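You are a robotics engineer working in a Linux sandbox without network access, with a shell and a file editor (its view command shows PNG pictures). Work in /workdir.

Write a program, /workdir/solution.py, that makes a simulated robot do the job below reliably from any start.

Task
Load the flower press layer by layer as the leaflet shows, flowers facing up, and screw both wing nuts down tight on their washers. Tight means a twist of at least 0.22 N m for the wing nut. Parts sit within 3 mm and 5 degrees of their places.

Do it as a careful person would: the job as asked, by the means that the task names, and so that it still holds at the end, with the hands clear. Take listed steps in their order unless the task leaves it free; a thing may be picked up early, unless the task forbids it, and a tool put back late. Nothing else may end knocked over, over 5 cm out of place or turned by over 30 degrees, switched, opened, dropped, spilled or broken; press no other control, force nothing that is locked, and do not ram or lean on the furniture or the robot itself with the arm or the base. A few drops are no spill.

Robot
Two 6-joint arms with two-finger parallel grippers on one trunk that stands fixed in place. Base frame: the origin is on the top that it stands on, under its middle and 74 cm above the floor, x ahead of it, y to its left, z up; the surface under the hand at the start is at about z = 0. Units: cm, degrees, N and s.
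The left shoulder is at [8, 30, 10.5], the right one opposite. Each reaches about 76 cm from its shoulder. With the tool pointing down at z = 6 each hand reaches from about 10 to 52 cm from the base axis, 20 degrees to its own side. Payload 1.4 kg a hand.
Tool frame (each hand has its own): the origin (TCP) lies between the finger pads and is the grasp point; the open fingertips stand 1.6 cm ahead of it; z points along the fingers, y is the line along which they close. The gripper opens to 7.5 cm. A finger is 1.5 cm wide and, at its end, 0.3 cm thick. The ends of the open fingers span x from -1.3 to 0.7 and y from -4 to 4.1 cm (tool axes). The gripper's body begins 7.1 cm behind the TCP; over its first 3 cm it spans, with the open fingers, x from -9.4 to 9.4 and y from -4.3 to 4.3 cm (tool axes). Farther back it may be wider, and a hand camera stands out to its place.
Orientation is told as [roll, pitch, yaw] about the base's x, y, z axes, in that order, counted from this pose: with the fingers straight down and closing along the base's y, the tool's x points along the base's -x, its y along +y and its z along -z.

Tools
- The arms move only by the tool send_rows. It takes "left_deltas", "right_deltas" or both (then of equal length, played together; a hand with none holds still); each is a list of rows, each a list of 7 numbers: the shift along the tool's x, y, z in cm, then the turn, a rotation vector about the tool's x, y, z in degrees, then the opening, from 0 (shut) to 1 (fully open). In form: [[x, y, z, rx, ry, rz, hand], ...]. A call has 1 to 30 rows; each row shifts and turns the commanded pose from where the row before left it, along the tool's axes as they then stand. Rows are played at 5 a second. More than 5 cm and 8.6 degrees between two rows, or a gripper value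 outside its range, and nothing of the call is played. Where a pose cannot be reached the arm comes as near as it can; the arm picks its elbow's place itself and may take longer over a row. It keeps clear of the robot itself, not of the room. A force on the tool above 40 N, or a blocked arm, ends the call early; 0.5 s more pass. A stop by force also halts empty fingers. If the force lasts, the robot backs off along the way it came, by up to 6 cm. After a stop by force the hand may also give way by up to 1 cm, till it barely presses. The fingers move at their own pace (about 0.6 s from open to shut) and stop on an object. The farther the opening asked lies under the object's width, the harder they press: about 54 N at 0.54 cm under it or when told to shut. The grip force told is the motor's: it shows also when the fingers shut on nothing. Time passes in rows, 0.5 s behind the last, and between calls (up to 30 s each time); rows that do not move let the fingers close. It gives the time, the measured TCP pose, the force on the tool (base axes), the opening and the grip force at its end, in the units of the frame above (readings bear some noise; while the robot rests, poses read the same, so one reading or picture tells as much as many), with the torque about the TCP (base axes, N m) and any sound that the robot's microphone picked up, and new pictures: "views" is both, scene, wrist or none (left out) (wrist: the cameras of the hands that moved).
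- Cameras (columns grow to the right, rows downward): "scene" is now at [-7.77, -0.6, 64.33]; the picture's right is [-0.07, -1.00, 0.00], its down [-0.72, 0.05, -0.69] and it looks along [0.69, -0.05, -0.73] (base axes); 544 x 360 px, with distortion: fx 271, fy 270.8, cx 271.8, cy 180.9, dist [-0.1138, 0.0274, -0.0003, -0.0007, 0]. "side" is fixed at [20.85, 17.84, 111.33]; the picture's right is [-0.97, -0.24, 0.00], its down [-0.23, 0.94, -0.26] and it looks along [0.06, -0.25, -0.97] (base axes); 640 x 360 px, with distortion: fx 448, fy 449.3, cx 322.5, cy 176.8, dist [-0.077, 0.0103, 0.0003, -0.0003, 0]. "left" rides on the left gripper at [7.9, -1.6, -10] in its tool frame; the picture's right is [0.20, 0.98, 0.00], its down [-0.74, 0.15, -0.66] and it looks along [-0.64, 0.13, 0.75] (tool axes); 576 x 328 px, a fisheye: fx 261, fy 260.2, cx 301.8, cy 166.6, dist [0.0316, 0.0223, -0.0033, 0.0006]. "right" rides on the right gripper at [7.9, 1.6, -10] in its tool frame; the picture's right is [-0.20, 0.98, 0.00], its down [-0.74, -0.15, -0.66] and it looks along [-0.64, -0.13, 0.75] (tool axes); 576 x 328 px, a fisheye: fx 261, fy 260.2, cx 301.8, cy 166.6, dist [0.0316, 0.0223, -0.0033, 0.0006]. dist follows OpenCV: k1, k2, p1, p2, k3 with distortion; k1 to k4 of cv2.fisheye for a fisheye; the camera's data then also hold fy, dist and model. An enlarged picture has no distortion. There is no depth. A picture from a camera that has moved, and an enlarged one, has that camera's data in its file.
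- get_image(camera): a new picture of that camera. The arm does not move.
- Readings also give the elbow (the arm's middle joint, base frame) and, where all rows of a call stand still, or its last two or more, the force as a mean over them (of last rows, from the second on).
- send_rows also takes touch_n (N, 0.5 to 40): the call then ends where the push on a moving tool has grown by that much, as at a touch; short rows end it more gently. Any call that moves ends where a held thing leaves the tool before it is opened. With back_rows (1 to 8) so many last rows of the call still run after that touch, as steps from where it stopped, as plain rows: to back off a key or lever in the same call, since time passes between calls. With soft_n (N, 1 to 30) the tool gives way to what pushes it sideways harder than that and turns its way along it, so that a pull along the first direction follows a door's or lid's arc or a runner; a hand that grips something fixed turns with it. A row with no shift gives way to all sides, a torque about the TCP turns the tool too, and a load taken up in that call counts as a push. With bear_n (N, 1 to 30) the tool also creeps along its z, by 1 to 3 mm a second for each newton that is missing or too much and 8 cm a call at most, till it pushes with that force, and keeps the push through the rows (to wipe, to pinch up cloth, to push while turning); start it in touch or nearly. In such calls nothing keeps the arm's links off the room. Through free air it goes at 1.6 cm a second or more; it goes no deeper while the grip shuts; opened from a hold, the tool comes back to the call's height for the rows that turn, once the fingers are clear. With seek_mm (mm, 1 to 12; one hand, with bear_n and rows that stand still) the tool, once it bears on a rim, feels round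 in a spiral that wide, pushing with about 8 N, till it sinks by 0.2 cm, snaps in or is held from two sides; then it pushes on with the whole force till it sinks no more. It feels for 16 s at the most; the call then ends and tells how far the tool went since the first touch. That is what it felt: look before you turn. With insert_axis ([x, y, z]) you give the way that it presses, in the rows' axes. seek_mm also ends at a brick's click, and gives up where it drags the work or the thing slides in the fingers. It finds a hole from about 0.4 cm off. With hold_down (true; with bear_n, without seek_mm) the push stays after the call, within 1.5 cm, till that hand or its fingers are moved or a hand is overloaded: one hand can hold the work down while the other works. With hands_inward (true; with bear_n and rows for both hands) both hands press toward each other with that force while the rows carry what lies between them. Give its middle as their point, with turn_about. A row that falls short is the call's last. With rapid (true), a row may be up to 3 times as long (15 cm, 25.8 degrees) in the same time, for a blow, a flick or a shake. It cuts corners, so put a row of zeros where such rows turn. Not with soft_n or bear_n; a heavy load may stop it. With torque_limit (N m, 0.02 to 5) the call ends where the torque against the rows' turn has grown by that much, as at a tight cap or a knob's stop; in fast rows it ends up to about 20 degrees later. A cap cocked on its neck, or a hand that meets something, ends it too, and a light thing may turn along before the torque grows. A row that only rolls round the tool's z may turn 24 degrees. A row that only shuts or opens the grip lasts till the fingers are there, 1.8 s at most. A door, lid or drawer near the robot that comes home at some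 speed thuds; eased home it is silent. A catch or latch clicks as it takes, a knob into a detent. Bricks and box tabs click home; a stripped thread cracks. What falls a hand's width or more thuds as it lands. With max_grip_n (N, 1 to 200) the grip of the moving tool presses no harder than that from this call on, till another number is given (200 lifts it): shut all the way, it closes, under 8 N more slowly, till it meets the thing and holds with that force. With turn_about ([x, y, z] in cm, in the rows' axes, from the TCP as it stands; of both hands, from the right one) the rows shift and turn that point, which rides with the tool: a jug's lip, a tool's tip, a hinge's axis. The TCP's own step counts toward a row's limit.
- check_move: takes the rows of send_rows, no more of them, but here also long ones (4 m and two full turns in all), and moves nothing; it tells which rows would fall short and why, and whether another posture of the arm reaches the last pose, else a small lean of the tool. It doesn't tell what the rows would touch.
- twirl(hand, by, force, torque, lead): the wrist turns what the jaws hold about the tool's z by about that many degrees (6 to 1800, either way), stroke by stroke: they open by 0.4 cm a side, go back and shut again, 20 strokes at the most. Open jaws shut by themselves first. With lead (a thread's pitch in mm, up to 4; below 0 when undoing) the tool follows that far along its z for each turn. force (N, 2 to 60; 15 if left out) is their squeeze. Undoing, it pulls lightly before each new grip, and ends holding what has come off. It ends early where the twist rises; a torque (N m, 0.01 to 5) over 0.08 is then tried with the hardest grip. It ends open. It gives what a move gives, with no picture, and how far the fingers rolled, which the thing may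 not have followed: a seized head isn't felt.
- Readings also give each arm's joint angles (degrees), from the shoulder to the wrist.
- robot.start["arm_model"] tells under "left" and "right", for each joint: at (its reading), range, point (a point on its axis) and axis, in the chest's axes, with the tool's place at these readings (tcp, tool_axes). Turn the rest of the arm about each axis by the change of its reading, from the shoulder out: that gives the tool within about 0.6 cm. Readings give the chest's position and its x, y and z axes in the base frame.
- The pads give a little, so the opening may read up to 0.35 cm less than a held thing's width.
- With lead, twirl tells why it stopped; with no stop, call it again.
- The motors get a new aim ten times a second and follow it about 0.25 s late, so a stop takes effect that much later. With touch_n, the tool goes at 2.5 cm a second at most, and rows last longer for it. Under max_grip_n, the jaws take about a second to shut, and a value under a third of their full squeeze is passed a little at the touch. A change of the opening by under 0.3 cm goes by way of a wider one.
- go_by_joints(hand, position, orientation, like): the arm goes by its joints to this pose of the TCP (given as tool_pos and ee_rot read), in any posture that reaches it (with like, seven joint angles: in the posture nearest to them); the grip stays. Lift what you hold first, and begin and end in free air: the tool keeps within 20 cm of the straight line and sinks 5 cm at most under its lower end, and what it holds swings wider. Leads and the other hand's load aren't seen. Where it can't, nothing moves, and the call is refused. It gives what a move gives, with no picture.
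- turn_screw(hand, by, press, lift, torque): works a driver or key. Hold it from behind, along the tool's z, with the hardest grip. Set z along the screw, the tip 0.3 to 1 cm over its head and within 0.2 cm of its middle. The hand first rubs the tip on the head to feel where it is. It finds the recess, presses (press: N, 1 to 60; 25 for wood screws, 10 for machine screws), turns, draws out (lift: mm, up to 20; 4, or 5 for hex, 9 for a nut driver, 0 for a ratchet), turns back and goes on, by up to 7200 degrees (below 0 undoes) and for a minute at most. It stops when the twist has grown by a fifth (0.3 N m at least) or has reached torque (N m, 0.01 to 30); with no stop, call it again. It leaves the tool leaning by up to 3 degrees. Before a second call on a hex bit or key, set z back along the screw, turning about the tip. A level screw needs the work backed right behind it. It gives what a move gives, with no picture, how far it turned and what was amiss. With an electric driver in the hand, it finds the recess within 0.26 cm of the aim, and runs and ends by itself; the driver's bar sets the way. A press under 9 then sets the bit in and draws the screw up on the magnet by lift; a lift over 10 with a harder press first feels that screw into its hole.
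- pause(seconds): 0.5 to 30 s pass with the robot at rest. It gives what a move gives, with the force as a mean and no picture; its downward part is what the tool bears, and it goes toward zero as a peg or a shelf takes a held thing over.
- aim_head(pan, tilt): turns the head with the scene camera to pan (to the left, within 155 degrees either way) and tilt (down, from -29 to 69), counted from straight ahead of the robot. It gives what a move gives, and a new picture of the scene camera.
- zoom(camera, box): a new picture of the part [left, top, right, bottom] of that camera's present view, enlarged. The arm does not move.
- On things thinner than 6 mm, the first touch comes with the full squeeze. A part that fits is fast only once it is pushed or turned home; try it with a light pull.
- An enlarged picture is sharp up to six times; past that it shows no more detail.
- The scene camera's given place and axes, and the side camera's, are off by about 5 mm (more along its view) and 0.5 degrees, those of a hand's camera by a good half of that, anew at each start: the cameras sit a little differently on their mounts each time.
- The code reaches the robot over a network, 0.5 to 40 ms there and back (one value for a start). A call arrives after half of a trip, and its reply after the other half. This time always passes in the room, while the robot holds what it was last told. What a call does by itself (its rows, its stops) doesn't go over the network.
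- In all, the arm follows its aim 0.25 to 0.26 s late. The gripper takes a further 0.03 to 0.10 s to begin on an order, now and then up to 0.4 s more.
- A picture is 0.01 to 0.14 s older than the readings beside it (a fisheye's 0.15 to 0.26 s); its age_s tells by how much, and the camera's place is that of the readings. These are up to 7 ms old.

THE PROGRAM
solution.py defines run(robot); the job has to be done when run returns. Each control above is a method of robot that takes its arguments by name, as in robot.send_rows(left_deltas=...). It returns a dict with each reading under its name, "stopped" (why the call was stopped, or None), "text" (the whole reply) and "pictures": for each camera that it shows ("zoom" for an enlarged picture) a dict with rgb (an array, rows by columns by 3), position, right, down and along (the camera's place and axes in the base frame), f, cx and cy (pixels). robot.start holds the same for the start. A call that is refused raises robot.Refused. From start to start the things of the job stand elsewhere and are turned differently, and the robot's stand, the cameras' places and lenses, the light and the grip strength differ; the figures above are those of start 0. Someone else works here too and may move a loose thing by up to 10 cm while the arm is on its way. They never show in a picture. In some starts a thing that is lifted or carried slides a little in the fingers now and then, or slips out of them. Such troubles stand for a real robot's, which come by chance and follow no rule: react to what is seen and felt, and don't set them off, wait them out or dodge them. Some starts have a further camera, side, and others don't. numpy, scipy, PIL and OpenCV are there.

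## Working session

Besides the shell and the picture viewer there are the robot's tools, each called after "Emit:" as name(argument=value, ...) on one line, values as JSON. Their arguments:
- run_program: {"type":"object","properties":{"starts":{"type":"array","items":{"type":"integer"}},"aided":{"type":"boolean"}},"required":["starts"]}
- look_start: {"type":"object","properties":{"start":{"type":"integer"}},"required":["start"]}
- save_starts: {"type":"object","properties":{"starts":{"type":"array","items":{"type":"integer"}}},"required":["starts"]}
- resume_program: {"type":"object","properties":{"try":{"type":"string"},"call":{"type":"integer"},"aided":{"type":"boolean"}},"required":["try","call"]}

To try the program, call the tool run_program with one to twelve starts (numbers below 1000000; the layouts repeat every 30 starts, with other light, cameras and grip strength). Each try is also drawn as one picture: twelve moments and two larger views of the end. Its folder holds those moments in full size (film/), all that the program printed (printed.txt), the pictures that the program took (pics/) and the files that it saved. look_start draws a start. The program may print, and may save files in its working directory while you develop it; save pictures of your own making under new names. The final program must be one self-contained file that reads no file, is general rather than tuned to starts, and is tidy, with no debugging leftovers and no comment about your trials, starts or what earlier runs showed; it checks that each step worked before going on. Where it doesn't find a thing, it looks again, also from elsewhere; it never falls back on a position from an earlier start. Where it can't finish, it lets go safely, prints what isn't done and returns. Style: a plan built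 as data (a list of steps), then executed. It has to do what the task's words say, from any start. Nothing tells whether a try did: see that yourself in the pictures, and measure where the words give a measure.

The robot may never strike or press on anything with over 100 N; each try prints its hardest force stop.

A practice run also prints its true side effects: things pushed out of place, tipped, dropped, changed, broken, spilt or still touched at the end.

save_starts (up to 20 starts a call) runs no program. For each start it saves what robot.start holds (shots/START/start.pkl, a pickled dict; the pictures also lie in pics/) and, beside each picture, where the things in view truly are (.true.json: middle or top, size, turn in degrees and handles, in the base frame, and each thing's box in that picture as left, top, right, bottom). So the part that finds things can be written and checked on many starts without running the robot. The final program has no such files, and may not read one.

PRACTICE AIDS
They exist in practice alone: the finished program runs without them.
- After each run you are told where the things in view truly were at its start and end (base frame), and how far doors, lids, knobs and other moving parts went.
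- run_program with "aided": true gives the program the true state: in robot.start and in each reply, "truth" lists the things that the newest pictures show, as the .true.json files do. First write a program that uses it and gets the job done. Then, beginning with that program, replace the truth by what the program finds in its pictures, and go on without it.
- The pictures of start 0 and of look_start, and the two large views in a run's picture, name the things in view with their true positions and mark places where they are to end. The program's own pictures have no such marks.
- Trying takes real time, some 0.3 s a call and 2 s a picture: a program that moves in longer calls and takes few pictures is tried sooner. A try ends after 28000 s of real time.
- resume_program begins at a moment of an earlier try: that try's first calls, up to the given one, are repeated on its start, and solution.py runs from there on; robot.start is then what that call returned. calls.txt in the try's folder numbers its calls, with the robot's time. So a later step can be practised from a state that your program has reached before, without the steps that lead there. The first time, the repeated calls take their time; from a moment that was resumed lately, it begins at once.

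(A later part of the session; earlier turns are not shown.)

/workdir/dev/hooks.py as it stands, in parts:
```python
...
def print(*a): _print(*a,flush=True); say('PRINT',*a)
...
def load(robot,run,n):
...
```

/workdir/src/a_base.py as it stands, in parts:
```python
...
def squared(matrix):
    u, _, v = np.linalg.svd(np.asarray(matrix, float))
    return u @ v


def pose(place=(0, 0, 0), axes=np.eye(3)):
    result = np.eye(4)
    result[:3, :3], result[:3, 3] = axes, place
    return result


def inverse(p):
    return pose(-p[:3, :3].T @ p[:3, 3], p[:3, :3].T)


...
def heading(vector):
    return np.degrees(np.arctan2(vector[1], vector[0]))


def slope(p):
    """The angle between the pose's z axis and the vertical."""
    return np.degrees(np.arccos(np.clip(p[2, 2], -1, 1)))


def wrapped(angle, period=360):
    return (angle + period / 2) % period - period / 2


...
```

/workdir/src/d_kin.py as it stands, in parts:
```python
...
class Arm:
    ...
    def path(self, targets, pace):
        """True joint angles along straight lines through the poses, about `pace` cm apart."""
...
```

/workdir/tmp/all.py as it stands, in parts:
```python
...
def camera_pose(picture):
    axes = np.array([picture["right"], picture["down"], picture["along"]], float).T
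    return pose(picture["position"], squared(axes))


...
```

Emit:
run_program(starts=[3027,3030,3032,3033,3035,3037,3041,3043,3045,3047,3049,3053])

```text
start 3027: the program ran to its end; ended at 1146 s after 600 calls; force stops 0; side effects: none; picture: runs/043_start3027/film.png
truly, at the start (base frame, cm): press card middle [30.7, 22.5, 2.8], turned -90.0 degrees; yellow flower sheet middle [38.9, -28.5, 2.8], turned -90.0 degrees; white blotter middle [38.9, 22.5, 2.8], turned -90.0 degrees; press card middle [22.5, -28.5, 2.8], turned -90.0 degrees; blue flower sheet middle [22.5, 22.5, 2.8], turned -90.0 degrees; white blotter middle [47.1, 22.5, 2.8], turned -90.0 degrees; press plate middle [30.7, -28.5, 3.2], turned -90.0 degrees; press washer middle [26.5, 0.0, 2.9], turned -90.0 degrees; press washer middle [26.5, -6.0, 2.9], turned -90.0 degrees; wing nut middle [15.8, 7.7, 1.1], turned 32.0 degrees; wing nut middle [13.9, -14.5, 1.1], turned 168.0 degrees; flower press leaflet middle [62.9, 29.0, 13.3], turned -90.0 degrees; yellow painting shirt middle [62.1, -18.9, 3.8], its own corners (two of the hem, then the upper outer ends) [[64.4, -15.9, 0.5], [63.4, -21.7, 0.5], [65.3, -28.4, 0.5], [57.8, -13.9, 0.5]], the middle of its top edge [61.7, -22.4, 6.4], 18% lying open; washing basket middle [62.7, -20.0, 3.0], turned -90.0 degrees; press base middle [37.5, -3.0, 5.1], turned -90.0 degrees; drawing board middle [34.5, -3.0, 1.5], turned -90.0 degrees
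truly, at the end (base frame, cm): press card middle [37.5, -3.0, 4.0], turned -90.0 degrees; yellow flower sheet middle [37.5, -2.9, 4.4], turned -90.0 degrees; white blotter middle [37.5, -2.9, 4.8], turned -90.0 degrees; press card middle [37.5, -2.9, 5.2], turned -90.0 degrees; blue flower sheet middle [37.4, -2.9, 5.6], turned -90.0 degrees; white blotter middle [37.6, -2.9, 6.0], turned -91.0 degrees; press plate middle [37.6, -2.9, 6.8], turned -91.0 degrees; press washer middle [37.6, 4.3, 7.5], turned -89.0 degrees; press washer middle [37.4, -10.3, 7.5], turned -88.0 degrees; wing nut middle [37.6, 4.3, 8.7], turned 84.0 degrees; wing nut middle [37.4, -10.3, 8.7], turned 157.0 degrees; flower press leaflet middle [62.9, 29.0, 13.3], turned -90.0 degrees; washing basket middle [62.7, -49.0, 3.0], turned -90.0 degrees; blue painting shirt middle [63.3, -50.1, 3.8], its own corners (two of the hem, then the upper outer ends) [[61.0, -53.1, 0.5], [62.0, -47.3, 0.5], [60.1, -40.6, 0.5], [67.6, -55.1, 0.5]], the middle of its top edge [63.7, -46.6, 6.4], 17% lying open; yellow painting shirt middle [62.1, -18.9, 3.8], its own corners (two of the hem, then the upper outer ends) [[64.4, -15.9, 0.5], [63.4, -21.7, 0.5], [65.3, -28.4, 0.5], [57.8, -13.9, 0.5]], the middle of its top edge [61.7, -22.4, 6.4], 18% lying open; washing basket middle [62.7, -20.0, 3.0], turned -90.0 degrees
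The left nut is tight; the wrist read 0.52 N m.
The right nut is tight; the wrist read 0.58 N m.

start 3030: the program ran to its end; ended at 1695 s after 894 calls; force stops 1, the hardest at 40 N; side effects: none; picture: runs/043_start3030/film.png
truly, at the start (base frame, cm): press card middle [30.7, 12.5, 2.8], turned -90.0 degrees; yellow flower sheet middle [38.9, -38.5, 2.8], turned -90.0 degrees; white blotter middle [38.9, 12.5, 2.8], turned -90.0 degrees; press card middle [22.5, -38.5, 2.8], turned -90.0 degrees; blue flower sheet middle [22.5, 12.5, 2.8], turned -90.0 degrees; white blotter middle [47.1, 12.5, 2.8], turned -90.0 degrees; press plate middle [30.7, -38.5, 3.2], turned -90.0 degrees; press washer middle [26.5, -10.0, 2.9], turned -90.0 degrees; press washer middle [26.5, -16.0, 2.9], turned -90.0 degrees; wing nut middle [25.3, -0.6, 2.9], turned -54.0 degrees; wing nut middle [23.0, -20.3, 2.9], turned 9.0 degrees; press base middle [37.5, -13.0, 5.1], turned -90.0 degrees; drawing board middle [34.5, -13.0, 1.5], turned -90.0 degrees; yellow painting shirt middle [62.1, -28.9, 3.8], its own corners (two of the hem, then the upper outer ends) [[64.4, -25.9, 0.5], [63.4, -31.7, 0.5], [65.3, -38.4, 0.5], [57.8, -23.9, 0.5]], the middle of its top edge [61.7, -32.4, 6.4], 18% lying open; washing basket middle [62.7, -30.0, 3.0], turned -90.0 degrees; flower press leaflet middle [62.7, 14.3, 13.3], turned -88.0 degrees
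truly, at the end (base frame, cm): press card middle [37.6, -13.1, 4.0], turned -91.0 degrees; yellow flower sheet middle [37.5, -13.0, 4.4], turned -91.0 degrees; white blotter middle [37.5, -13.1, 4.8], turned -91.0 degrees; press card middle [37.5, -12.9, 5.2], turned -91.0 degrees; blue flower sheet middle [37.5, -13.1, 5.6], turned -91.0 degrees; white blotter middle [37.4, -13.1, 6.0], turned -91.0 degrees; press plate middle [37.4, -13.1, 6.8], turned -91.0 degrees; press washer middle [37.5, -5.8, 7.5], turned -91.0 degrees; press washer middle [37.4, -20.4, 7.5], turned -91.0 degrees; wing nut middle [37.6, -5.7, 8.7], turned -10.0 degrees; wing nut middle [37.4, -20.3, 8.7], turned 145.0 degrees; washing basket middle [62.7, -59.0, 3.0], turned -90.0 degrees; blue painting shirt middle [63.3, -60.1, 3.8], its own corners (two of the hem, then the upper outer ends) [[61.0, -63.1, 0.5], [62.0, -57.3, 0.5], [60.1, -50.6, 0.5], [67.6, -65.1, 0.5]], the middle of its top edge [63.7, -56.6, 6.4], 17% lying open; flower press leaflet middle [62.7, 14.3, 13.3], turned -88.0 degrees; yellow painting shirt middle [62.1, -28.9, 3.8], its own corners (two of the hem, then the upper outer ends) [[64.4, -25.9, 0.5], [63.4, -31.7, 0.5], [65.3, -38.4, 0.5], [57.8, -23.9, 0.5]], the middle of its top edge [61.7, -32.4, 6.4], 18% lying open; washing basket middle [62.7, -30.0, 3.0], turned -90.0 degrees
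lay card: the card is not where it was.
lay blotter: the left arm did not get through.
The left nut is tight; the wrist read 0.50 N m.
The right nut is tight; the wrist read 0.60 N m.

start 3032: the program ran to its end; ended at 1026 s after 499 calls; force stops 0; side effects: none; picture: runs/043_start3032/film.png
truly, at the start (base frame, cm): press card middle [30.7, 17.5, 2.8], turned -90.0 degrees; yellow flower sheet middle [38.9, -33.5, 2.8], turned -90.0 degrees; white blotter middle [38.9, 17.5, 2.8], turned -90.0 degrees; press card middle [22.5, -33.5, 2.8], turned -90.0 degrees; blue flower sheet middle [22.5, 17.5, 2.8], turned -90.0 degrees; white blotter middle [47.1, 17.5, 2.8], turned -90.0 degrees; press plate middle [30.7, -33.5, 3.2], turned -90.0 degrees; press washer middle [26.5, -5.0, 2.9], turned -90.0 degrees; press washer middle [26.5, -11.0, 2.9], turned -90.0 degrees; wing nut middle [19.0, -1.4, 2.9], turned 16.0 degrees; wing nut middle [28.6, -17.1, 2.9], turned -171.0 degrees; press base middle [37.5, -8.0, 5.1], turned -90.0 degrees; flower press leaflet middle [63.0, 22.0, 13.3], turned -90.0 degrees; yellow painting shirt middle [62.1, -23.9, 3.8], its own corners (two of the hem, then the upper outer ends) [[64.4, -20.9, 0.5], [63.4, -26.7, 0.5], [65.3, -33.4, 0.5], [57.8, -18.9, 0.5]], the middle of its top edge [61.7, -27.4, 6.4], 18% lying open; drawing board middle [34.5, -8.0, 1.5], turned -90.0 degrees; washing basket middle [62.7, -25.0, 3.0], turned -90.0 degrees
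truly, at the end (base frame, cm): press card middle [37.3, -8.2, 4.0], turned -90.0 degrees; yellow flower sheet middle [37.5, -8.2, 4.4], turned -90.0 degrees; white blotter middle [37.4, -8.1, 4.8], turned -90.0 degrees; press card middle [37.4, -8.1, 5.2], turned -90.0 degrees; blue flower sheet middle [37.4, -8.1, 5.6], turned -90.0 degrees; white blotter middle [37.5, -8.0, 5.9], turned -90.0 degrees; press plate middle [37.5, -8.2, 6.7], turned -90.0 degrees; press washer middle [27.0, -4.3, 2.6], turned -47.0 degrees; press washer middle [37.5, -0.8, 7.5], turned -90.0 degrees; wing nut middle [19.0, -1.4, 2.9], turned 16.0 degrees; wing nut middle [28.6, -17.1, 2.9], turned -171.0 degrees; flower press leaflet middle [63.0, 22.0, 13.3], turned -90.0 degrees; washing basket middle [62.7, -54.0, 3.0], turned -90.0 degrees; blue painting shirt middle [63.3, -55.1, 3.8], its own corners (two of the hem, then the upper outer ends) [[61.0, -58.1, 0.5], [62.0, -52.3, 0.5], [60.1, -45.6, 0.5], [67.6, -60.1, 0.5]], the middle of its top edge [63.7, -51.6, 6.4], 17% lying open; yellow painting shirt middle [62.1, -23.9, 3.8], its own corners (two of the hem, then the upper outer ends) [[64.4, -20.9, 0.5], [63.4, -26.7, 0.5], [65.3, -33.4, 0.5], [57.8, -18.9, 0.5]], the middle of its top edge [61.7, -27.4, 6.4], 18% lying open; washing basket middle [62.7, -25.0, 3.0], turned -90.0 degrees
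lay card: the card cannot be made out in the hand.
lay washer: the washer is no longer held as it was.
lay washer: no washer was found.
lay washer: the washer cannot be taken where it lies.
lay washer: the washer cannot be taken where it lies.
lay washer: the washer cannot be taken where it lies.
lay washer: the washer cannot be taken where it lies.
lay washer: the washer cannot be taken where it lies.
lay washer: no washer was found.
lay washer: the washer cannot be taken where it lies.
lay washer: the washer is not where it was.
Stopped: gave up after 9 tries. Not done: lay washer, screw_on nut, screw_on nut, tighten nut, tighten nut

start 3033: the program ran to its end; ended at 1290 s after 702 calls; force stops 0; side effects: none; picture: runs/043_start3033/film.png
truly, at the start (base frame, cm): press card middle [30.7, 22.5, 2.8], turned -90.0 degrees; yellow flower sheet middle [38.9, -28.5, 2.8], turned -90.0 degrees; white blotter middle [38.9, 22.5, 2.8], turned -90.0 degrees; press card middle [22.5, -28.5, 2.8], turned -90.0 degrees; blue flower sheet middle [22.5, 22.5, 2.8], turned -90.0 degrees; white blotter middle [47.1, 22.5, 2.8], turned -90.0 degrees; press plate middle [30.7, -28.5, 3.2], turned -90.0 degrees; press washer middle [26.5, 0.0, 2.9], turned -90.0 degrees; press washer middle [26.5, -6.0, 2.9], turned -90.0 degrees; wing nut middle [14.3, 0.8, 0.7], turned -87.0 degrees; wing nut middle [14.2, -11.3, 1.1], turned -159.0 degrees; flower press leaflet middle [63.2, 25.0, 13.3], turned -90.0 degrees; yellow painting shirt middle [62.1, -18.9, 3.8], its own corners (two of the hem, then the upper outer ends) [[64.4, -15.9, 0.5], [63.4, -21.7, 0.5], [65.3, -28.4, 0.5], [57.8, -13.9, 0.5]], the middle of its top edge [61.7, -22.4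, 6.4], 18% lying open; washing basket middle [62.7, -20.0, 3.0], turned -90.0 degrees; press base middle [37.5, -3.0, 5.1], turned -90.0 degrees; drawing board middle [34.5, -3.0, 1.5], turned -90.0 degrees
truly, at the end (base frame, cm): press card middle [37.5, -2.9, 4.0], turned -90.0 degrees; yellow flower sheet middle [37.5, -2.9, 4.4], turned -90.0 degrees; white blotter middle [37.4, -2.9, 4.8], turned -90.0 degrees; press card middle [37.5, -3.0, 5.2], turned -90.0 degrees; blue flower sheet middle [37.5, -2.9, 5.6], turned -90.0 degrees; white blotter middle [37.5, -2.9, 6.0], turned -90.0 degrees; press plate middle [37.4, -3.0, 6.8], turned -91.0 degrees; press washer middle [37.5, 4.3, 7.5], turned -91.0 degrees; press washer middle [37.4, -10.2, 7.5], turned -88.0 degrees; wing nut middle [37.6, 4.4, 8.7], turned 83.0 degrees; wing nut middle [37.4, -10.2, 8.7], turned 157.0 degrees; flower press leaflet middle [63.2, 25.0, 13.3], turned -90.0 degrees; washing basket middle [62.7, -49.0, 3.0], turned -90.0 degrees; blue painting shirt middle [63.3, -50.1, 3.8], its own corners (two of the hem, then the upper outer ends) [[61.0, -53.1, 0.5], [62.0, -47.3, 0.5], [60.1, -40.6, 0.5], [67.6, -55.1, 0.5]], the middle of its top edge [63.7, -46.6, 6.4], 17% lying open; yellow painting shirt middle [62.1, -18.9, 3.8], its own corners (two of the hem, then the upper outer ends) [[64.4, -15.9, 0.5], [63.4, -21.7, 0.5], [65.3, -28.4, 0.5], [57.8, -13.9, 0.5]], the middle of its top edge [61.7, -22.4, 6.4], 18% lying open; washing basket middle [62.7, -20.0, 3.0], turned -90.0 degrees
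screw_on nut: the nut leans on something.
The left nut is tight; the wrist read 0.57 N m.
The right nut is tight; the wrist read 0.55 N m.

start 3035: the program ran to its end; ended at 1169 s after 615 calls; force stops 0; side effects: none; picture: runs/043_start3035/film.png
truly, at the start (base frame, cm): press card middle [30.7, 22.5, 2.8], turned -90.0 degrees; yellow flower sheet middle [38.9, -28.5, 2.8], turned -90.0 degrees; white blotter middle [38.9, 22.5, 2.8], turned -90.0 degrees; press card middle [22.5, -28.5, 2.8], turned -90.0 degrees; blue flower sheet middle [22.5, 22.5, 2.8], turned -90.0 degrees; white blotter middle [47.1, 22.5, 2.8], turned -90.0 degrees; press plate middle [30.7, -28.5, 3.2], turned -90.0 degrees; press washer middle [26.5, 0.0, 2.9], turned -90.0 degrees; press washer middle [26.5, -6.0, 2.9], turned -90.0 degrees; wing nut middle [22.9, 6.4, 2.9], turned 24.0 degrees; wing nut middle [21.0, -8.1, 2.9], turned -61.0 degrees; flower press leaflet middle [63.0, 27.0, 13.3], turned -90.0 degrees; yellow painting shirt middle [62.1, -18.9, 3.8], its own corners (two of the hem, then the upper outer ends) [[64.4, -15.9, 0.5], [63.4, -21.7, 0.5], [65.3, -28.4, 0.5], [57.8, -13.9, 0.5]], the middle of its top edge [61.7, -22.4, 6.4], 18% lying open; washing basket middle [62.7, -20.0, 3.0], turned -90.0 degrees; press base middle [37.5, -3.0, 5.1], turned -90.0 degrees; drawing board middle [34.5, -3.0, 1.5], turned -90.0 degrees
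truly, at the end (base frame, cm): press card middle [37.6, -3.0, 4.0], turned -90.0 degrees; yellow flower sheet middle [37.6, -2.9, 4.4], turned -90.0 degrees; white blotter middle [37.5, -2.9, 4.8], turned -90.0 degrees; press card middle [37.4, -3.1, 5.2], turned -90.0 degrees; blue flower sheet middle [37.6, -2.9, 5.6], turned -90.0 degrees; white blotter middle [37.6, -3.0, 6.0], turned -90.0 degrees; press plate middle [37.4, -3.0, 6.8], turned -90.0 degrees; press washer middle [37.6, 4.3, 7.5], turned -90.0 degrees; press washer middle [37.4, -10.3, 7.5], turned -88.0 degrees; wing nut middle [37.6, 4.3, 8.7], turned 88.0 degrees; wing nut middle [37.4, -10.3, 8.7], turned -24.0 degrees; flower press leaflet middle [63.0, 27.0, 13.3], turned -90.0 degrees; washing basket middle [62.7, -49.0, 3.0], turned -90.0 degrees; blue painting shirt middle [63.3, -50.1, 3.8], its own corners (two of the hem, then the upper outer ends) [[61.0, -53.1, 0.5], [62.0, -47.3, 0.5], [60.1, -40.6, 0.5], [67.6, -55.1, 0.5]], the middle of its top edge [63.7, -46.6, 6.4], 17% lying open; yellow painting shirt middle [62.1, -18.9, 3.8], its own corners (two of the hem, then the upper outer ends) [[64.4, -15.9, 0.5], [63.4, -21.7, 0.5], [65.3, -28.4, 0.5], [57.8, -13.9, 0.5]], the middle of its top edge [61.7, -22.4, 6.4], 18% lying open; washing basket middle [62.7, -20.0, 3.0], turned -90.0 degrees
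The left nut is tight; the wrist read 0.51 N m.
The right nut is tight; the wrist read 0.54 N m.

start 3037: the program ran to its end; ended at 1507 s after 831 calls; force stops 0; side effects: none; picture: runs/043_start3037/film.png
truly, at the start (base frame, cm): press card middle [30.7, 22.5, 2.8], turned -90.0 degrees; yellow flower sheet middle [38.9, -28.5, 2.8], turned -90.0 degrees; white blotter middle [38.9, 22.5, 2.8], turned -90.0 degrees; press card middle [22.5, -28.5, 2.8], turned -90.0 degrees; blue flower sheet middle [22.5, 22.5, 2.8], turned -90.0 degrees; white blotter middle [47.1, 22.5, 2.8], turned -90.0 degrees; press plate middle [30.7, -28.5, 3.2], turned -90.0 degrees; press washer middle [26.5, 0.0, 2.9], turned -90.0 degrees; press washer middle [26.5, -6.0, 2.9], turned -90.0 degrees; wing nut middle [23.9, 5.4, 2.9], turned 73.0 degrees; wing nut middle [13.3, -16.6, 0.6], turned 113.0 degrees; flower press leaflet middle [63.0, 27.0, 13.3], turned -90.0 degrees; yellow painting shirt middle [62.1, -18.9, 3.8], its own corners (two of the hem, then the upper outer ends) [[64.4, -15.9, 0.5], [63.4, -21.7, 0.5], [65.3, -28.4, 0.5], [57.8, -13.9, 0.5]], the middle of its top edge [61.7, -22.4, 6.4], 18% lying open; washing basket middle [62.7, -20.0, 3.0], turned -90.0 degrees; press base middle [37.5, -3.0, 5.1], turned -90.0 degrees; drawing board middle [34.5, -3.0, 1.5], turned -90.0 degrees
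truly, at the end (base frame, cm): press card middle [37.6, -3.0, 4.0], turned -90.0 degrees; yellow flower sheet middle [37.6, -2.8, 4.4], turned -90.0 degrees; white blotter middle [37.6, -3.0, 4.8], turned -90.0 degrees; press card middle [37.4, -3.0, 5.2], turned -90.0 degrees; blue flower sheet middle [37.4, -3.0, 5.6], turned -90.0 degrees; white blotter middle [37.5, -2.9, 6.0], turned 90.0 degrees; press plate middle [37.5, -3.0, 6.8], turned -90.0 degrees; press washer middle [37.5, 4.3, 7.5], turned -90.0 degrees; press washer middle [37.4, -10.3, 7.5], turned -88.0 degrees; wing nut middle [37.6, 4.3, 8.7], turned 90.0 degrees; wing nut middle [37.5, -10.3, 8.7], turned -24.0 degrees; flower press leaflet middle [63.0, 27.0, 13.3], turned -90.0 degrees; washing basket middle [62.7, -49.0, 3.0], turned -90.0 degrees; blue painting shirt middle [63.3, -50.1, 3.8], its own corners (two of the hem, then the upper outer ends) [[61.0, -53.1, 0.5], [62.0, -47.3, 0.5], [60.1, -40.6, 0.5], [67.6, -55.1, 0.5]], the middle of its top edge [63.7, -46.6, 6.4], 17% lying open; yellow painting shirt middle [62.1, -18.9, 3.8], its own corners (two of the hem, then the upper outer ends) [[64.4, -15.9, 0.5], [63.4, -21.7, 0.5], [65.3, -28.4, 0.5], [57.8, -13.9, 0.5]], the middle of its top edge [61.7, -22.4, 6.4], 18% lying open; washing basket middle [62.7, -20.0, 3.0], turned -90.0 degrees
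lay blotter: the blotter is no longer held as it was.
The left nut is tight; the wrist read 0.55 N m.
The right nut is tight; the wrist read 0.59 N m.

start 3041: the program ran to its end; ended at 1224 s after 662 calls; force stops 0; side effects: none; picture: runs/043_start3041/film.png
truly, at the start (base frame, cm): press card middle [30.7, 22.5, 2.8], turned -90.0 degrees; yellow flower sheet middle [38.9, -28.5, 2.8], turned -90.0 degrees; white blotter middle [38.9, 22.5, 2.8], turned -90.0 degrees; press card middle [22.5, -28.5, 2.8], turned -90.0 degrees; blue flower sheet middle [22.5, 22.5, 2.8], turned -90.0 degrees; white blotter middle [47.1, 22.5, 2.8], turned -90.0 degrees; press plate middle [30.7, -28.5, 3.2], turned -90.0 degrees; press washer middle [26.5, 0.0, 2.9], turned -90.0 degrees; press washer middle [26.5, -6.0, 2.9], turned -90.0 degrees; wing nut middle [14.0, 8.9, 0.6], turned 87.0 degrees; wing nut middle [20.7, -12.2, 2.9], turned 106.0 degrees; flower press leaflet middle [62.5, 29.8, 13.3], turned -90.0 degrees; yellow painting shirt middle [62.1, -18.9, 3.8], its own corners (two of the hem, then the upper outer ends) [[64.4, -15.9, 0.5], [63.4, -21.7, 0.5], [65.3, -28.4, 0.5], [57.8, -13.9, 0.5]], the middle of its top edge [61.7, -22.4, 6.4], 18% lying open; washing basket middle [62.7, -20.0, 3.0], turned -90.0 degrees; press base middle [37.5, -3.0, 5.1], turned -90.0 degrees; drawing board middle [34.5, -3.0, 1.5], turned -90.0 degrees
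truly, at the end (base frame, cm): press card middle [37.4, -2.9, 4.0], turned -90.0 degrees; yellow flower sheet middle [37.4, -3.0, 4.4], turned -90.0 degrees; white blotter middle [37.4, -2.9, 4.8], turned -90.0 degrees; press card middle [37.5, -3.0, 5.2], turned -91.0 degrees; blue flower sheet middle [37.4, -2.9, 5.6], turned -91.0 degrees; white blotter middle [37.5, -2.9, 6.0], turned -91.0 degrees; press plate middle [37.5, -3.0, 6.8], turned -91.0 degrees; press washer middle [37.5, 4.3, 7.5], turned -90.0 degrees; press washer middle [37.5, -10.2, 7.5], turned -89.0 degrees; wing nut middle [37.6, 4.3, 8.7], turned -92.0 degrees; wing nut middle [37.4, -10.3, 8.7], turned 159.0 degrees; flower press leaflet middle [62.5, 29.8, 13.3], turned -90.0 degrees; washing basket middle [62.7, -49.0, 3.0], turned -90.0 degrees; blue painting shirt middle [63.3, -50.1, 3.8], its own corners (two of the hem, then the upper outer ends) [[61.0, -53.1, 0.5], [62.0, -47.3, 0.5], [60.1, -40.6, 0.5], [67.6, -55.1, 0.5]], the middle of its top edge [63.7, -46.6, 6.4], 17% lying open; yellow painting shirt middle [62.1, -18.9, 3.8], its own corners (two of the hem, then the upper outer ends) [[64.4, -15.9, 0.5], [63.4, -21.7, 0.5], [65.3, -28.4, 0.5], [57.8, -13.9, 0.5]], the middle of its top edge [61.7, -22.4, 6.4], 18% lying open; washing basket middle [62.7, -20.0, 3.0], turned -90.0 degrees
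The left nut is tight; the wrist read 0.57 N m.
The right nut is tight; the wrist read 0.60 N m.

start 3043: the program ran to its end; ended at 1337 s after 711 calls; force stops 0; side effects: none; picture: runs/043_start3043/film.png
truly, at the start (base frame, cm): press card middle [30.7, 22.5, 2.8], turned -90.0 degrees; yellow flower sheet middle [38.9, -28.5, 2.8], turned -90.0 degrees; white blotter middle [38.9, 22.5, 2.8], turned -90.0 degrees; press card middle [22.5, -28.5, 2.8], turned -90.0 degrees; blue flower sheet middle [22.5, 22.5, 2.8], turned -90.0 degrees; white blotter middle [47.1, 22.5, 2.8], turned -90.0 degrees; press plate middle [30.7, -28.5, 3.2], turned -90.0 degrees; press washer middle [26.5, 0.0, 2.9], turned -90.0 degrees; press washer middle [26.5, -6.0, 2.9], turned -90.0 degrees; wing nut middle [23.8, 5.1, 2.9], turned 116.0 degrees; wing nut middle [12.9, -14.3, 0.6], turned 123.0 degrees; flower press leaflet middle [63.0, 27.0, 13.3], turned -90.0 degrees; yellow painting shirt middle [62.1, -18.9, 3.8], its own corners (two of the hem, then the upper outer ends) [[64.4, -15.9, 0.5], [63.4, -21.7, 0.5], [65.3, -28.4, 0.5], [57.8, -13.9, 0.5]], the middle of its top edge [61.7, -22.4, 6.4], 18% lying open; washing basket middle [62.7, -20.0, 3.0], turned -90.0 degrees; press base middle [37.5, -3.0, 5.1], turned -90.0 degrees; drawing board middle [34.5, -3.0, 1.5], turned -90.0 degrees
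truly, at the end (base frame, cm): press card middle [37.6, -3.0, 4.0], turned -90.0 degrees; yellow flower sheet middle [37.6, -2.9, 4.4], turned -90.0 degrees; white blotter middle [37.5, -2.9, 4.8], turned -91.0 degrees; press card middle [37.6, -2.8, 5.2], turned -91.0 degrees; blue flower sheet middle [37.4, -2.9, 5.6], turned -90.0 degrees; white blotter middle [37.5, -2.9, 6.0], turned -90.0 degrees; press plate middle [37.4, -3.0, 6.8], turned -90.0 degrees; press washer middle [37.6, 4.4, 7.5], turned -91.0 degrees; press washer middle [37.5, -10.2, 7.5], turned -89.0 degrees; wing nut middle [37.6, 4.4, 8.7], turned 87.0 degrees; wing nut middle [37.4, -10.2, 8.7], turned -19.0 degrees; flower press leaflet middle [63.0, 27.0, 13.3], turned -90.0 degrees; washing basket middle [62.7, -49.0, 3.0], turned -90.0 degrees; blue painting shirt middle [63.3, -50.1, 3.8], its own corners (two of the hem, then the upper outer ends) [[61.0, -53.1, 0.5], [62.0, -47.3, 0.5], [60.1, -40.6, 0.5], [67.6, -55.1, 0.5]], the middle of its top edge [63.7, -46.6, 6.4], 17% lying open; yellow painting shirt middle [62.1, -18.9, 3.8], its own corners (two of the hem, then the upper outer ends) [[64.4, -15.9, 0.5], [63.4, -21.7, 0.5], [65.3, -28.4, 0.5], [57.8, -13.9, 0.5]], the middle of its top edge [61.7, -22.4, 6.4], 18% lying open; washing basket middle [62.7, -20.0, 3.0], turned -90.0 degrees
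The left nut is tight; the wrist read 0.58 N m.
The right nut is tight; the wrist read 0.50 N m.

start 3045: the program ran to its end; ended at 1565 s after 907 calls; force stops 0; side effects: none; picture: runs/043_start3045/film.png
truly, at the start (base frame, cm): press card middle [30.7, 32.5, 2.8], turned -90.0 degrees; yellow flower sheet middle [38.9, -18.5, 2.8], turned -90.0 degrees; white blotter middle [38.9, 32.5, 2.8], turned -90.0 degrees; press card middle [22.5, -18.5, 2.8], turned -90.0 degrees; blue flower sheet middle [22.5, 32.5, 2.8], turned -90.0 degrees; white blotter middle [47.1, 32.5, 2.8], turned -90.0 degrees; press plate middle [30.7, -18.5, 3.2], turned -90.0 degrees; press washer middle [26.5, 10.0, 2.9], turned -90.0 degrees; press washer middle [26.5, 4.0, 2.9], turned -90.0 degrees; wing nut middle [15.1, 16.1, 1.1], turned 123.0 degrees; wing nut middle [13.3, 2.5, 1.1], turned -146.0 degrees; flower press leaflet middle [62.8, 36.6, 13.3], turned -90.0 degrees; press base middle [37.5, 7.0, 5.1], turned -90.0 degrees; drawing board middle [34.5, 7.0, 1.5], turned -90.0 degrees; washing basket middle [62.7, -39.0, 3.0], turned -90.0 degrees; blue painting shirt middle [63.3, -40.1, 3.8], its own corners (two of the hem, then the upper outer ends) [[61.0, -43.1, 0.5], [62.0, -37.3, 0.5], [60.1, -30.6, 0.5], [67.6, -45.1, 0.5]], the middle of its top edge [63.7, -36.6, 6.4], 17% lying open
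truly, at the end (base frame, cm): press card middle [37.4, 7.1, 4.0], turned -90.0 degrees; yellow flower sheet middle [37.4, 7.1, 4.4], turned -90.0 degrees; white blotter middle [37.4, 7.1, 4.8], turned -90.0 degrees; press card middle [37.4, 7.2, 5.2], turned -90.0 degrees; blue flower sheet middle [37.5, 7.2, 5.6], turned -90.0 degrees; white blotter middle [37.6, 7.2, 6.0], turned -90.0 degrees; press plate middle [37.5, 7.2, 6.8], turned -91.0 degrees; press washer middle [37.5, 14.4, 7.5], turned -91.0 degrees; press washer middle [37.5, -0.2, 7.5], turned -90.0 degrees; wing nut middle [37.6, 14.3, 8.7], turned 132.0 degrees; wing nut middle [37.5, -0.3, 9.3], turned 41.0 degrees; flower press leaflet middle [62.8, 36.6, 13.3], turned -90.0 degrees; washing basket middle [62.7, -39.0, 3.0], turned -90.0 degrees; blue painting shirt middle [63.3, -40.1, 3.8], its own corners (two of the hem, then the upper outer ends) [[61.0, -43.1, 0.5], [62.0, -37.3, 0.5], [60.1, -30.6, 0.5], [67.6, -45.1, 0.5]], the middle of its top edge [63.7, -36.6, 6.4], 17% lying open; yellow painting shirt middle [62.1, -8.9, 3.8], its own corners (two of the hem, then the upper outer ends) [[64.4, -5.9, 0.5], [63.4, -11.7, 0.5], [65.3, -18.4, 0.5], [57.8, -3.9, 0.5]], the middle of its top edge [61.7, -12.4, 6.4], 18% lying open; washing basket middle [62.7, -10.0, 3.0], turned -90.0 degrees
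screw_on nut: the nut is not where it was.
screw_on nut: the nut can neither be taken nor pushed free.
screw_on nut: the nut can neither be taken nor pushed free.
screw_on nut: the nut can neither be taken nor pushed free.
screw_on nut: the right hand is not lined up.
screw_on nut: the right hand is not lined up.
screw_on nut: the right hand is not lined up.
screw_on nut: the right hand is not lined up.
screw_on nut: the right hand is not lined up.
screw_on nut: the right hand is not lined up.
screw_on nut: the right hand is not lined up.
screw_on nut: the right hand is not lined up.
screw_on nut: the right hand is not lined up.
Stopped: gave up after 9 tries. Not done: screw_on nut, tighten nut, tighten nut

start 3047: the program ran to its end; ended at 1134 s after 601 calls; force stops 0; side effects: none; picture: runs/043_start3047/film.png
truly, at the start (base frame, cm): press card middle [30.7, 22.5, 2.8], turned -90.0 degrees; yellow flower sheet middle [38.9, -28.5, 2.8], turned -90.0 degrees; white blotter middle [38.9, 22.5, 2.8], turned -90.0 degrees; press card middle [22.5, -28.5, 2.8], turned -90.0 degrees; blue flower sheet middle [22.5, 22.5, 2.8], turned -90.0 degrees; white blotter middle [47.1, 22.5, 2.8], turned -90.0 degrees; press plate middle [30.7, -28.5, 3.2], turned -90.0 degrees; press washer middle [26.5, 0.0, 2.9], turned -90.0 degrees; press washer middle [26.5, -6.0, 2.9], turned -90.0 degrees; wing nut middle [19.7, 7.8, 2.9], turned -12.0 degrees; wing nut middle [20.7, -12.5, 2.9], turned -5.0 degrees; flower press leaflet middle [63.1, 26.8, 13.3], turned -90.0 degrees; yellow painting shirt middle [62.1, -18.9, 3.8], its own corners (two of the hem, then the upper outer ends) [[64.4, -15.9, 0.5], [63.4, -21.7, 0.5], [65.3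, -28.4, 0.5], [57.8, -13.9, 0.5]], the middle of its top edge [61.7, -22.4, 6.4], 18% lying open; washing basket middle [62.7, -20.0, 3.0], turned -90.0 degrees; press base middle [37.5, -3.0, 5.1], turned -90.0 degrees; drawing board middle [34.5, -3.0, 1.5], turned -90.0 degrees
truly, at the end (base frame, cm): press card middle [37.4, -3.1, 4.0], turned -91.0 degrees; yellow flower sheet middle [37.5, -3.0, 4.4], turned -91.0 degrees; white blotter middle [37.4, -3.0, 4.8], turned -91.0 degrees; press card middle [37.5, -3.0, 5.2], turned -91.0 degrees; blue flower sheet middle [37.5, -2.9, 5.6], turned -90.0 degrees; white blotter middle [37.5, -2.9, 6.0], turned -90.0 degrees; press plate middle [37.4, -3.0, 6.8], turned -90.0 degrees; press washer middle [37.5, 4.3, 7.5], turned -91.0 degrees; press washer middle [37.4, -10.3, 7.5], turned -92.0 degrees; wing nut middle [37.6, 4.3, 8.7], turned 91.0 degrees; wing nut middle [37.4, -10.3, 8.7], turned -24.0 degrees; flower press leaflet middle [63.1, 26.8, 13.3], turned -90.0 degrees; washing basket middle [62.7, -49.0, 3.0], turned -90.0 degrees; blue painting shirt middle [63.3, -50.1, 3.8], its own corners (two of the hem, then the upper outer ends) [[61.0, -53.1, 0.5], [62.0, -47.3, 0.5], [60.1, -40.6, 0.5], [67.6, -55.1, 0.5]], the middle of its top edge [63.7, -46.6, 6.4], 17% lying open; yellow painting shirt middle [62.1, -18.9, 3.8], its own corners (two of the hem, then the upper outer ends) [[64.4, -15.9, 0.5], [63.4, -21.7, 0.5], [65.3, -28.4, 0.5], [57.8, -13.9, 0.5]], the middle of its top edge [61.7, -22.4, 6.4], 18% lying open; washing basket middle [62.7, -20.0, 3.0], turned -90.0 degrees
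The left nut is tight; the wrist read 0.50 N m.
The right nut is tight; the wrist read 0.56 N m.

start 3049: the program ran to its end; ended at 1242 s after 733 calls; force stops 0; side effects: none; picture: runs/043_start3049/film.png
truly, at the start (base frame, cm): press card middle [30.7, 12.5, 2.8], turned -90.0 degrees; yellow flower sheet middle [38.9, -38.5, 2.8], turned -90.0 degrees; white blotter middle [38.9, 12.5, 2.8], turned -90.0 degrees; press card middle [22.5, -38.5, 2.8], turned -90.0 degrees; blue flower sheet middle [22.5, 12.5, 2.8], turned -90.0 degrees; white blotter middle [47.1, 12.5, 2.8], turned -90.0 degrees; press plate middle [30.7, -38.5, 3.2], turned -90.0 degrees; press washer middle [26.5, -10.0, 2.9], turned -90.0 degrees; press washer middle [26.5, -16.0, 2.9], turned -90.0 degrees; wing nut middle [21.3, -2.6, 2.9], turned 73.0 degrees; wing nut middle [17.3, -17.6, 1.2], turned -115.0 degrees; press base middle [37.5, -13.0, 5.1], turned -90.0 degrees; drawing board middle [34.5, -13.0, 1.5], turned -90.0 degrees; yellow painting shirt middle [62.1, -28.9, 3.8], its own corners (two of the hem, then the upper outer ends) [[64.4, -25.9, 0.5], [63.4, -31.7, 0.5], [65.3, -38.4, 0.5], [57.8, -23.9, 0.5]], the middle of its top edge [61.7, -32.4, 6.4], 18% lying open; washing basket middle [62.7, -30.0, 3.0], turned -90.0 degrees; flower press leaflet middle [63.0, 17.0, 13.3], turned -90.0 degrees
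truly, at the end (base frame, cm): press card middle [37.6, -13.1, 4.0], turned -90.0 degrees; yellow flower sheet middle [37.6, -12.9, 4.4], turned -90.0 degrees; white blotter middle [37.5, -13.0, 4.8], turned -90.0 degrees; press card middle [37.5, -13.0, 5.2], turned -90.0 degrees; blue flower sheet middle [37.5, -12.9, 5.6], turned -90.0 degrees; white blotter middle [37.5, -12.9, 6.0], turned -90.0 degrees; press plate middle [37.5, -12.9, 6.8], turned -90.0 degrees; press washer middle [37.5, -5.7, 7.5], turned -89.0 degrees; press washer middle [37.5, -20.3, 7.5], turned -89.0 degrees; wing nut middle [37.6, -5.7, 8.7], turned 21.0 degrees; wing nut middle [15.7, -17.2, 1.1], turned -84.0 degrees; flower press leaflet middle [63.0, 17.0, 13.3], turned -90.0 degrees; washing basket middle [62.7, -59.0, 3.0], turned -90.0 degrees; blue painting shirt middle [63.3, -60.1, 3.8], its own corners (two of the hem, then the upper outer ends) [[61.0, -63.1, 0.5], [62.0, -57.3, 0.5], [60.1, -50.6, 0.5], [67.6, -65.1, 0.5]], the middle of its top edge [63.7, -56.6, 6.4], 17% lying open; yellow painting shirt middle [62.1, -28.9, 3.8], its own corners (two of the hem, then the upper outer ends) [[64.4, -25.9, 0.5], [63.4, -31.7, 0.5], [65.3, -38.4, 0.5], [57.8, -23.9, 0.5]], the middle of its top edge [61.7, -32.4, 6.4], 18% lying open; washing basket middle [62.7, -30.0, 3.0], turned -90.0 degrees
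screw_on nut: the nut does not go over the bolt.
screw_on nut: the nut leans on something.
screw_on nut: the press does not stand in its guides.
screw_on nut: the press does not stand in its guides.
screw_on nut: the press does not stand in its guides.
screw_on nut: the press does not stand in its guides.
screw_on nut: the press does not stand in its guides.
screw_on nut: the press does not stand in its guides.
screw_on nut: the press does not stand in its guides.
screw_on nut: the press does not stand in its guides.
Stopped: gave up after 9 tries. Not done: screw_on nut, tighten nut, tighten nut

start 3053: the program ran to its end; ended at 1139 s after 606 calls; force stops 0; side effects: none; picture: runs/043_start3053/film.png
truly, at the start (base frame, cm): press card middle [30.7, 22.5, 2.8], turned -90.0 degrees; yellow flower sheet middle [38.9, -28.5, 2.8], turned -90.0 degrees; white blotter middle [38.9, 22.5, 2.8], turned -90.0 degrees; press card middle [22.5, -28.5, 2.8], turned -90.0 degrees; blue flower sheet middle [22.5, 22.5, 2.8], turned -90.0 degrees; white blotter middle [47.1, 22.5, 2.8], turned -90.0 degrees; press plate middle [30.7, -28.5, 3.2], turned -90.0 degrees; press washer middle [26.5, 0.0, 2.9], turned -90.0 degrees; press washer middle [26.5, -6.0, 2.9], turned -90.0 degrees; wing nut middle [20.4, 10.5, 2.9], turned -13.0 degrees; wing nut middle [21.1, -12.4, 2.9], turned 38.0 degrees; flower press leaflet middle [63.0, 27.0, 13.3], turned -90.0 degrees; yellow painting shirt middle [62.1, -18.9, 3.8], its own corners (two of the hem, then the upper outer ends) [[64.4, -15.9, 0.5], [63.4, -21.7, 0.5], [65.3, -28.4, 0.5], [57.8, -13.9, 0.5]], the middle of its top edge [61.7, -22.4, 6.4], 18% lying open; washing basket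 middle [62.7, -20.0, 3.0], turned -90.0 degrees; press base middle [37.5, -3.0, 5.1], turned -90.0 degrees; drawing board middle [34.5, -3.0, 1.5], turned -90.0 degrees
truly, at the end (base frame, cm): press card middle [37.5, -3.0, 4.0], turned -90.0 degrees; yellow flower sheet middle [37.4, -3.0, 4.4], turned -90.0 degrees; white blotter middle [37.4, -2.9, 4.8], turned -90.0 degrees; press card middle [37.5, -2.8, 5.2], turned -91.0 degrees; blue flower sheet middle [37.4, -2.8, 5.6], turned -91.0 degrees; white blotter middle [37.6, -2.9, 6.0], turned -90.0 degrees; press plate middle [37.5, -2.9, 6.8], turned -91.0 degrees; press washer middle [37.6, 4.4, 7.5], turned -92.0 degrees; press washer middle [37.4, -10.3, 7.5], turned -89.0 degrees; wing nut middle [37.6, 4.3, 8.7], turned 86.0 degrees; wing nut middle [37.4, -10.3, 8.7], turned -21.0 degrees; flower press leaflet middle [63.0, 27.0, 13.3], turned -90.0 degrees; washing basket middle [62.7, -49.0, 3.0], turned -90.0 degrees; blue painting shirt middle [63.3, -50.1, 3.8], its own corners (two of the hem, then the upper outer ends) [[61.0, -53.1, 0.5], [62.0, -47.3, 0.5], [60.1, -40.6, 0.5], [67.6, -55.1, 0.5]], the middle of its top edge [63.7, -46.6, 6.4], 17% lying open; yellow painting shirt middle [62.1, -18.9, 3.8], its own corners (two of the hem, then the upper outer ends) [[64.4, -15.9, 0.5], [63.4, -21.7, 0.5], [65.3, -28.4, 0.5], [57.8, -13.9, 0.5]], the middle of its top edge [61.7, -22.4, 6.4], 18% lying open; washing basket middle [62.7, -20.0, 3.0], turned -90.0 degrees
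The left nut is tight; the wrist read 0.58 N m.
The right nut is tight; the wrist read 0.55 N m.
```

```bash
cd /workdir && cat > tmp/hp.py <<'EOF'
import sys,glob,json,cv2,numpy as np
sys.path.insert(0,'/workdir/tmp'); import final_v2 as S
def poses(run,side,a,b):
    for f in sorted(glob.glob(f'/workdir/runs/{run}/pics/*_{side}.json'),key=lambda f:int(f.split('/')[-1].split('_')[0])):
        n=int(f.split('/')[-1].split('_')[0])
        if a<=n<=b:
            j=json.load(open(f)); s=1 if side=='right' else -1
            mount=S.pose([7.9,1.6*s,-10],S.squared(np.array([[-.2*s,.98,0],[-.74,-.15*s,-.66],[-.64,-.13*s,.75]]).T))
            t=S.camera_pose(j)@S.inverse(mount); print(n,t[:3,3].round(1),'z',t[:2,2].round(2),'lean',round(180-S.slope(t)),'yaw',round(S.wrapped(S.heading(t[:3,1])-90)),end=' | ')
    print()
def sheet(run,ns,w=375,cols=4):
    ims=[]
    for n in ns:
        f=glob.glob(f'/workdir/runs/{run}/pics/{n:03d}_*.png')
        if f: i=cv2.resize(cv2.imread(f[0]),(w,w*2//3),interpolation=cv2.INTER_AREA); cv2.putText(i,str(n),(4,18),0,.6,(0,0,255),2); ims.append(i)
    while len(ims)%cols: ims.append(ims[0]*0)
    cv2.imwrite('/workdir/tmp/s.png',np.vstack([np.hstack(ims[i:i+cols]) for i in range(0,len(ims),cols)]))
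def names(run,a,b): return ' '.join(f.split('/')[-1][:-4].replace('_zoom','z').replace('_right','R').replace('_left','L') for f in sorted(glob.glob(f'/workdir/runs/{run}/pics/*.png'),key=lambda f:int(f.split('/')[-1].split('_')[0])) if a<=int(f.split('/')[-1].split('_')[0])<=b)
EOF
cd tmp && python3 -c "
from hp import *
poses('043_start3045','right',600,2000); print(names('043_start3049',560,2000)); poses('043_start3049','right',560,2000)"
```

```text
614 [12.4  2.5  5.9] z [-0.    0.07] lean 4 yaw 125 | 618 [11.5  4.4  3.7] z [-0.03  0.08] lean 5 yaw 125 | 624 [37.1  1.2 13. ] z [0.07 0.12] lean 8 yaw 138 | 628 [36.8  1.3 11.7] z [0.04 0.08] lean 5 yaw 136 | 635 [36.7  1.2 11.7] z [0.04 0.09] lean 5 yaw 136 | 642 [36.7  1.2 11.9] z [0.04 0.09] lean 6 yaw 136 | 646 [36.8  1.4 11.2] z [0.03 0.09] lean 5 yaw 133 | 651 [36.7  1.2 12.7] z [0.05 0.11] lean 7 yaw 139 | 659 [36.9  1.1 11.6] z [0.04 0.08] lean 5 yaw 136 | 665 [36.7  1.2 11.5] z [0.03 0.08] lean 5 yaw 136 | 669 [36.8  1.5 11.2] z [0.03 0.09] lean 6 yaw 133 | 674 [36.6  1.  12.8] z [0.05 0.1 ] lean 7 yaw 138 | 680 [36.8  1.2 11.6] z [0.04 0.08] lean 5 yaw 136 | 688 [36.8  1.4 11.9] z [0.04 0.09] lean 6 yaw 136 | 694 [36.8  1.2 11.5] z [0.04 0.09] lean 5 yaw 136 | 698 [36.9  1.5 11.3] z [0.03 0.09] lean 5 yaw 133 | 703 [36.9  1.1 12.7] z [0.05 0.1 ] lean 6 yaw 138 | 708 [36.8  1.2 11.8] z [0.04 0.08] lean 5 yaw 136 | 714 [36.8  1.2 11.7] z [0.04 0.08] lean 5 yaw 136 | 718 [36.7  1.3 11.2] z [0.03 0.08] lean 5 yaw 133 | 723 [36.7  1.2 12.9] z [0.05 0.1 ] lean 7 yaw 138 | 732 [36.8  1.2 11.8] z [0.04 0.09] lean 6 yaw 136 | 747 [36.8  1.3 11.6] z [0.04 0.08] lean 5 yaw 136 | 752 [36.7  1.2 11.7] z [0.04 0.09] lean 5 yaw 136 | 756 [36.7  1.2 11.1] z [0.03 0.08] lean 5 yaw 134 | 765 [36.8  0.9 11.2] z [-0.06  0.17] lean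 10 yaw 135 | 770 [36.9  1.2 11.1] z [-0.05  0.18] lean 11 yaw 134 | 782 [36.9  1.4 13.8] z [0.12 0.23] lean 15 yaw 62 | 786 [37.1  1.6 13.6] z [-0.02  0.22] lean 13 yaw 141 | 791 [36.9  1.1 11.1] z [-0.06  0.17] lean 10 yaw 134 | 803 [36.9  1.2 13.6] z [0.13 0.23] lean 15 yaw 62 | 808 [36.7  1.1 13. ] z [-0.04  0.2 ] lean 12 yaw 138 | 813 [37.   1.2 11.2] z [-0.05  0.18] lean 11 yaw 134 | 825 [36.9  1.2 13.9] z [0.13 0.23] lean 15 yaw 62 | 829 [36.6  1.1 13.1] z [-0.04  0.2 ] lean 12 yaw 139 | 837 [36.9  1.1 11.1] z [-0.05  0.18] lean 11 yaw 133 | 849 [37.   1.3 13.9] z [0.13 0.23] lean 15 yaw 62 | 853 [36.8  1.2 13.2] z [-0.03  0.21] lean 12 yaw 138 | 860 [36.9  1.2 11.1] z [-0.05  0.17] lean 10 yaw 134 | 872 [36.9  1.3 13.8] z [0.13 0.24] lean 16 yaw 62 | 876 [36.6  1.1 13. ] z [-0.04  0.2 ] lean 12 yaw 138 | 881 [36.9  1.2 11.3] z [-0.05  0.18] lean 11 yaw 133 | 893 [36.9  1.2 13.6] z [0.13 0.23] lean 15 yaw 62 | 897 [36.7  1.2 13. ] z [-0.04  0.2 ] lean 12 yaw 139 | 902 [37.   1.3 11.2] z [-0.05  0.18] lean 11 yaw 134 | 909 [36.9  1.1 11.3] z [-0.05  0.18] lean 11 yaw 133 | 921 [37.   1.2 13.6] z [0.13 0.23] lean 16 yaw 62 | 925 [36.6  1.1 13. ] z [-0.04  0.2 ] lean 12 yaw 138 | 934 [36.9  1.4 11.2] z [-0.05  0.18] lean 11 yaw 133 | 938 [36.7  1.1 10.9] z [-0.05  0.17] lean 10 yaw 133 | 950 [36.7  1.2 13.7] z [0.12 0.23] lean 15 yaw 62 | 954 [36.6  1.2 12.8] z [-0.04  0.2 ] lean 12 yaw 138 | 961 [36.8  1.3 11.3] z [-0.05  0.18] lean 11 yaw 133 | 
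561z 562z 563z 564z 565z 571R 572z 575R 576z 582R 583z 584z 587R 588z 589z 595R 596z 597z 604R 605z 606z 608R 609z 610z 613R 614z 615z 621R 622z 623z 629R 630z 631z 633R 634z 635z 642R 643z 644z 646R 647z 648z 668R 669z 670z 690R 691z 692z 694R 695z 696z 716R 717z 718z 720R 721z 722z 740R 741z 742z 745z 750R 751z 760z 761z 764z 765z 768z 769z 772z 773z 777z 778z 781z 782z 785z 786z 789z 790z
571 [21.9 -2.9  7.7] z [0.01 0.01] lean 1 yaw 158 | 575 [21.3 -2.6  5.3] z [0.01 0.02] lean 1 yaw 158 | 582 [37.2 -6.  12.2] z [0.01 0.  ] lean 0 yaw 123 | 587 [37.2 -5.8 11.6] z [ 0.01 -0.  ] lean 1 yaw 123 | 595 [37.4 -5.8 11.8] z [0.02 0.01] lean 1 yaw 123 | 604 [37.3 -5.8 11.7] z [0.02 0.  ] lean 1 yaw 123 | 608 [37.3 -5.8 11.1] z [0.02 0.01] lean 1 yaw 123 | 613 [37.2 -5.9 12.6] z [0.01 0.  ] lean 0 yaw 123 | 621 [37.3 -5.8 11.6] z [0.01 0.01] lean 1 yaw 123 | 629 [37.2 -5.9 11.5] z [0. 0.] lean 0 yaw 123 | 633 [37.1 -5.8 10.9] z [0.01 0.  ] lean 1 yaw 123 | 642 [37.1 -5.7 11. ] z [0.02 0.01] lean 1 yaw 124 | 646 [37.  -5.7 11. ] z [0.02 0.01] lean 2 yaw 124 | 668 [37.  -5.7 10.7] z [0.02 0.01] lean 1 yaw 124 | 690 [37.  -5.6 10.6] z [0.02 0.01] lean 1 yaw 124 | 694 [37.  -5.9 10.7] z [0.03 0.01] lean 2 yaw 124 | 716 [36.9 -5.8 10.5] z [0.02 0.01] lean 1 yaw 124 | 720 [37.  -6.  10.5] z [0.03 0.01] lean 2 yaw 124 | 740 [37.1 -5.7 13.1] z [0.02 0.01] lean 2 yaw 111 | 750 [ 20.3 -15.9   5.5] z [ 0.   -0.01] lean 1 yaw -65 | 
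```

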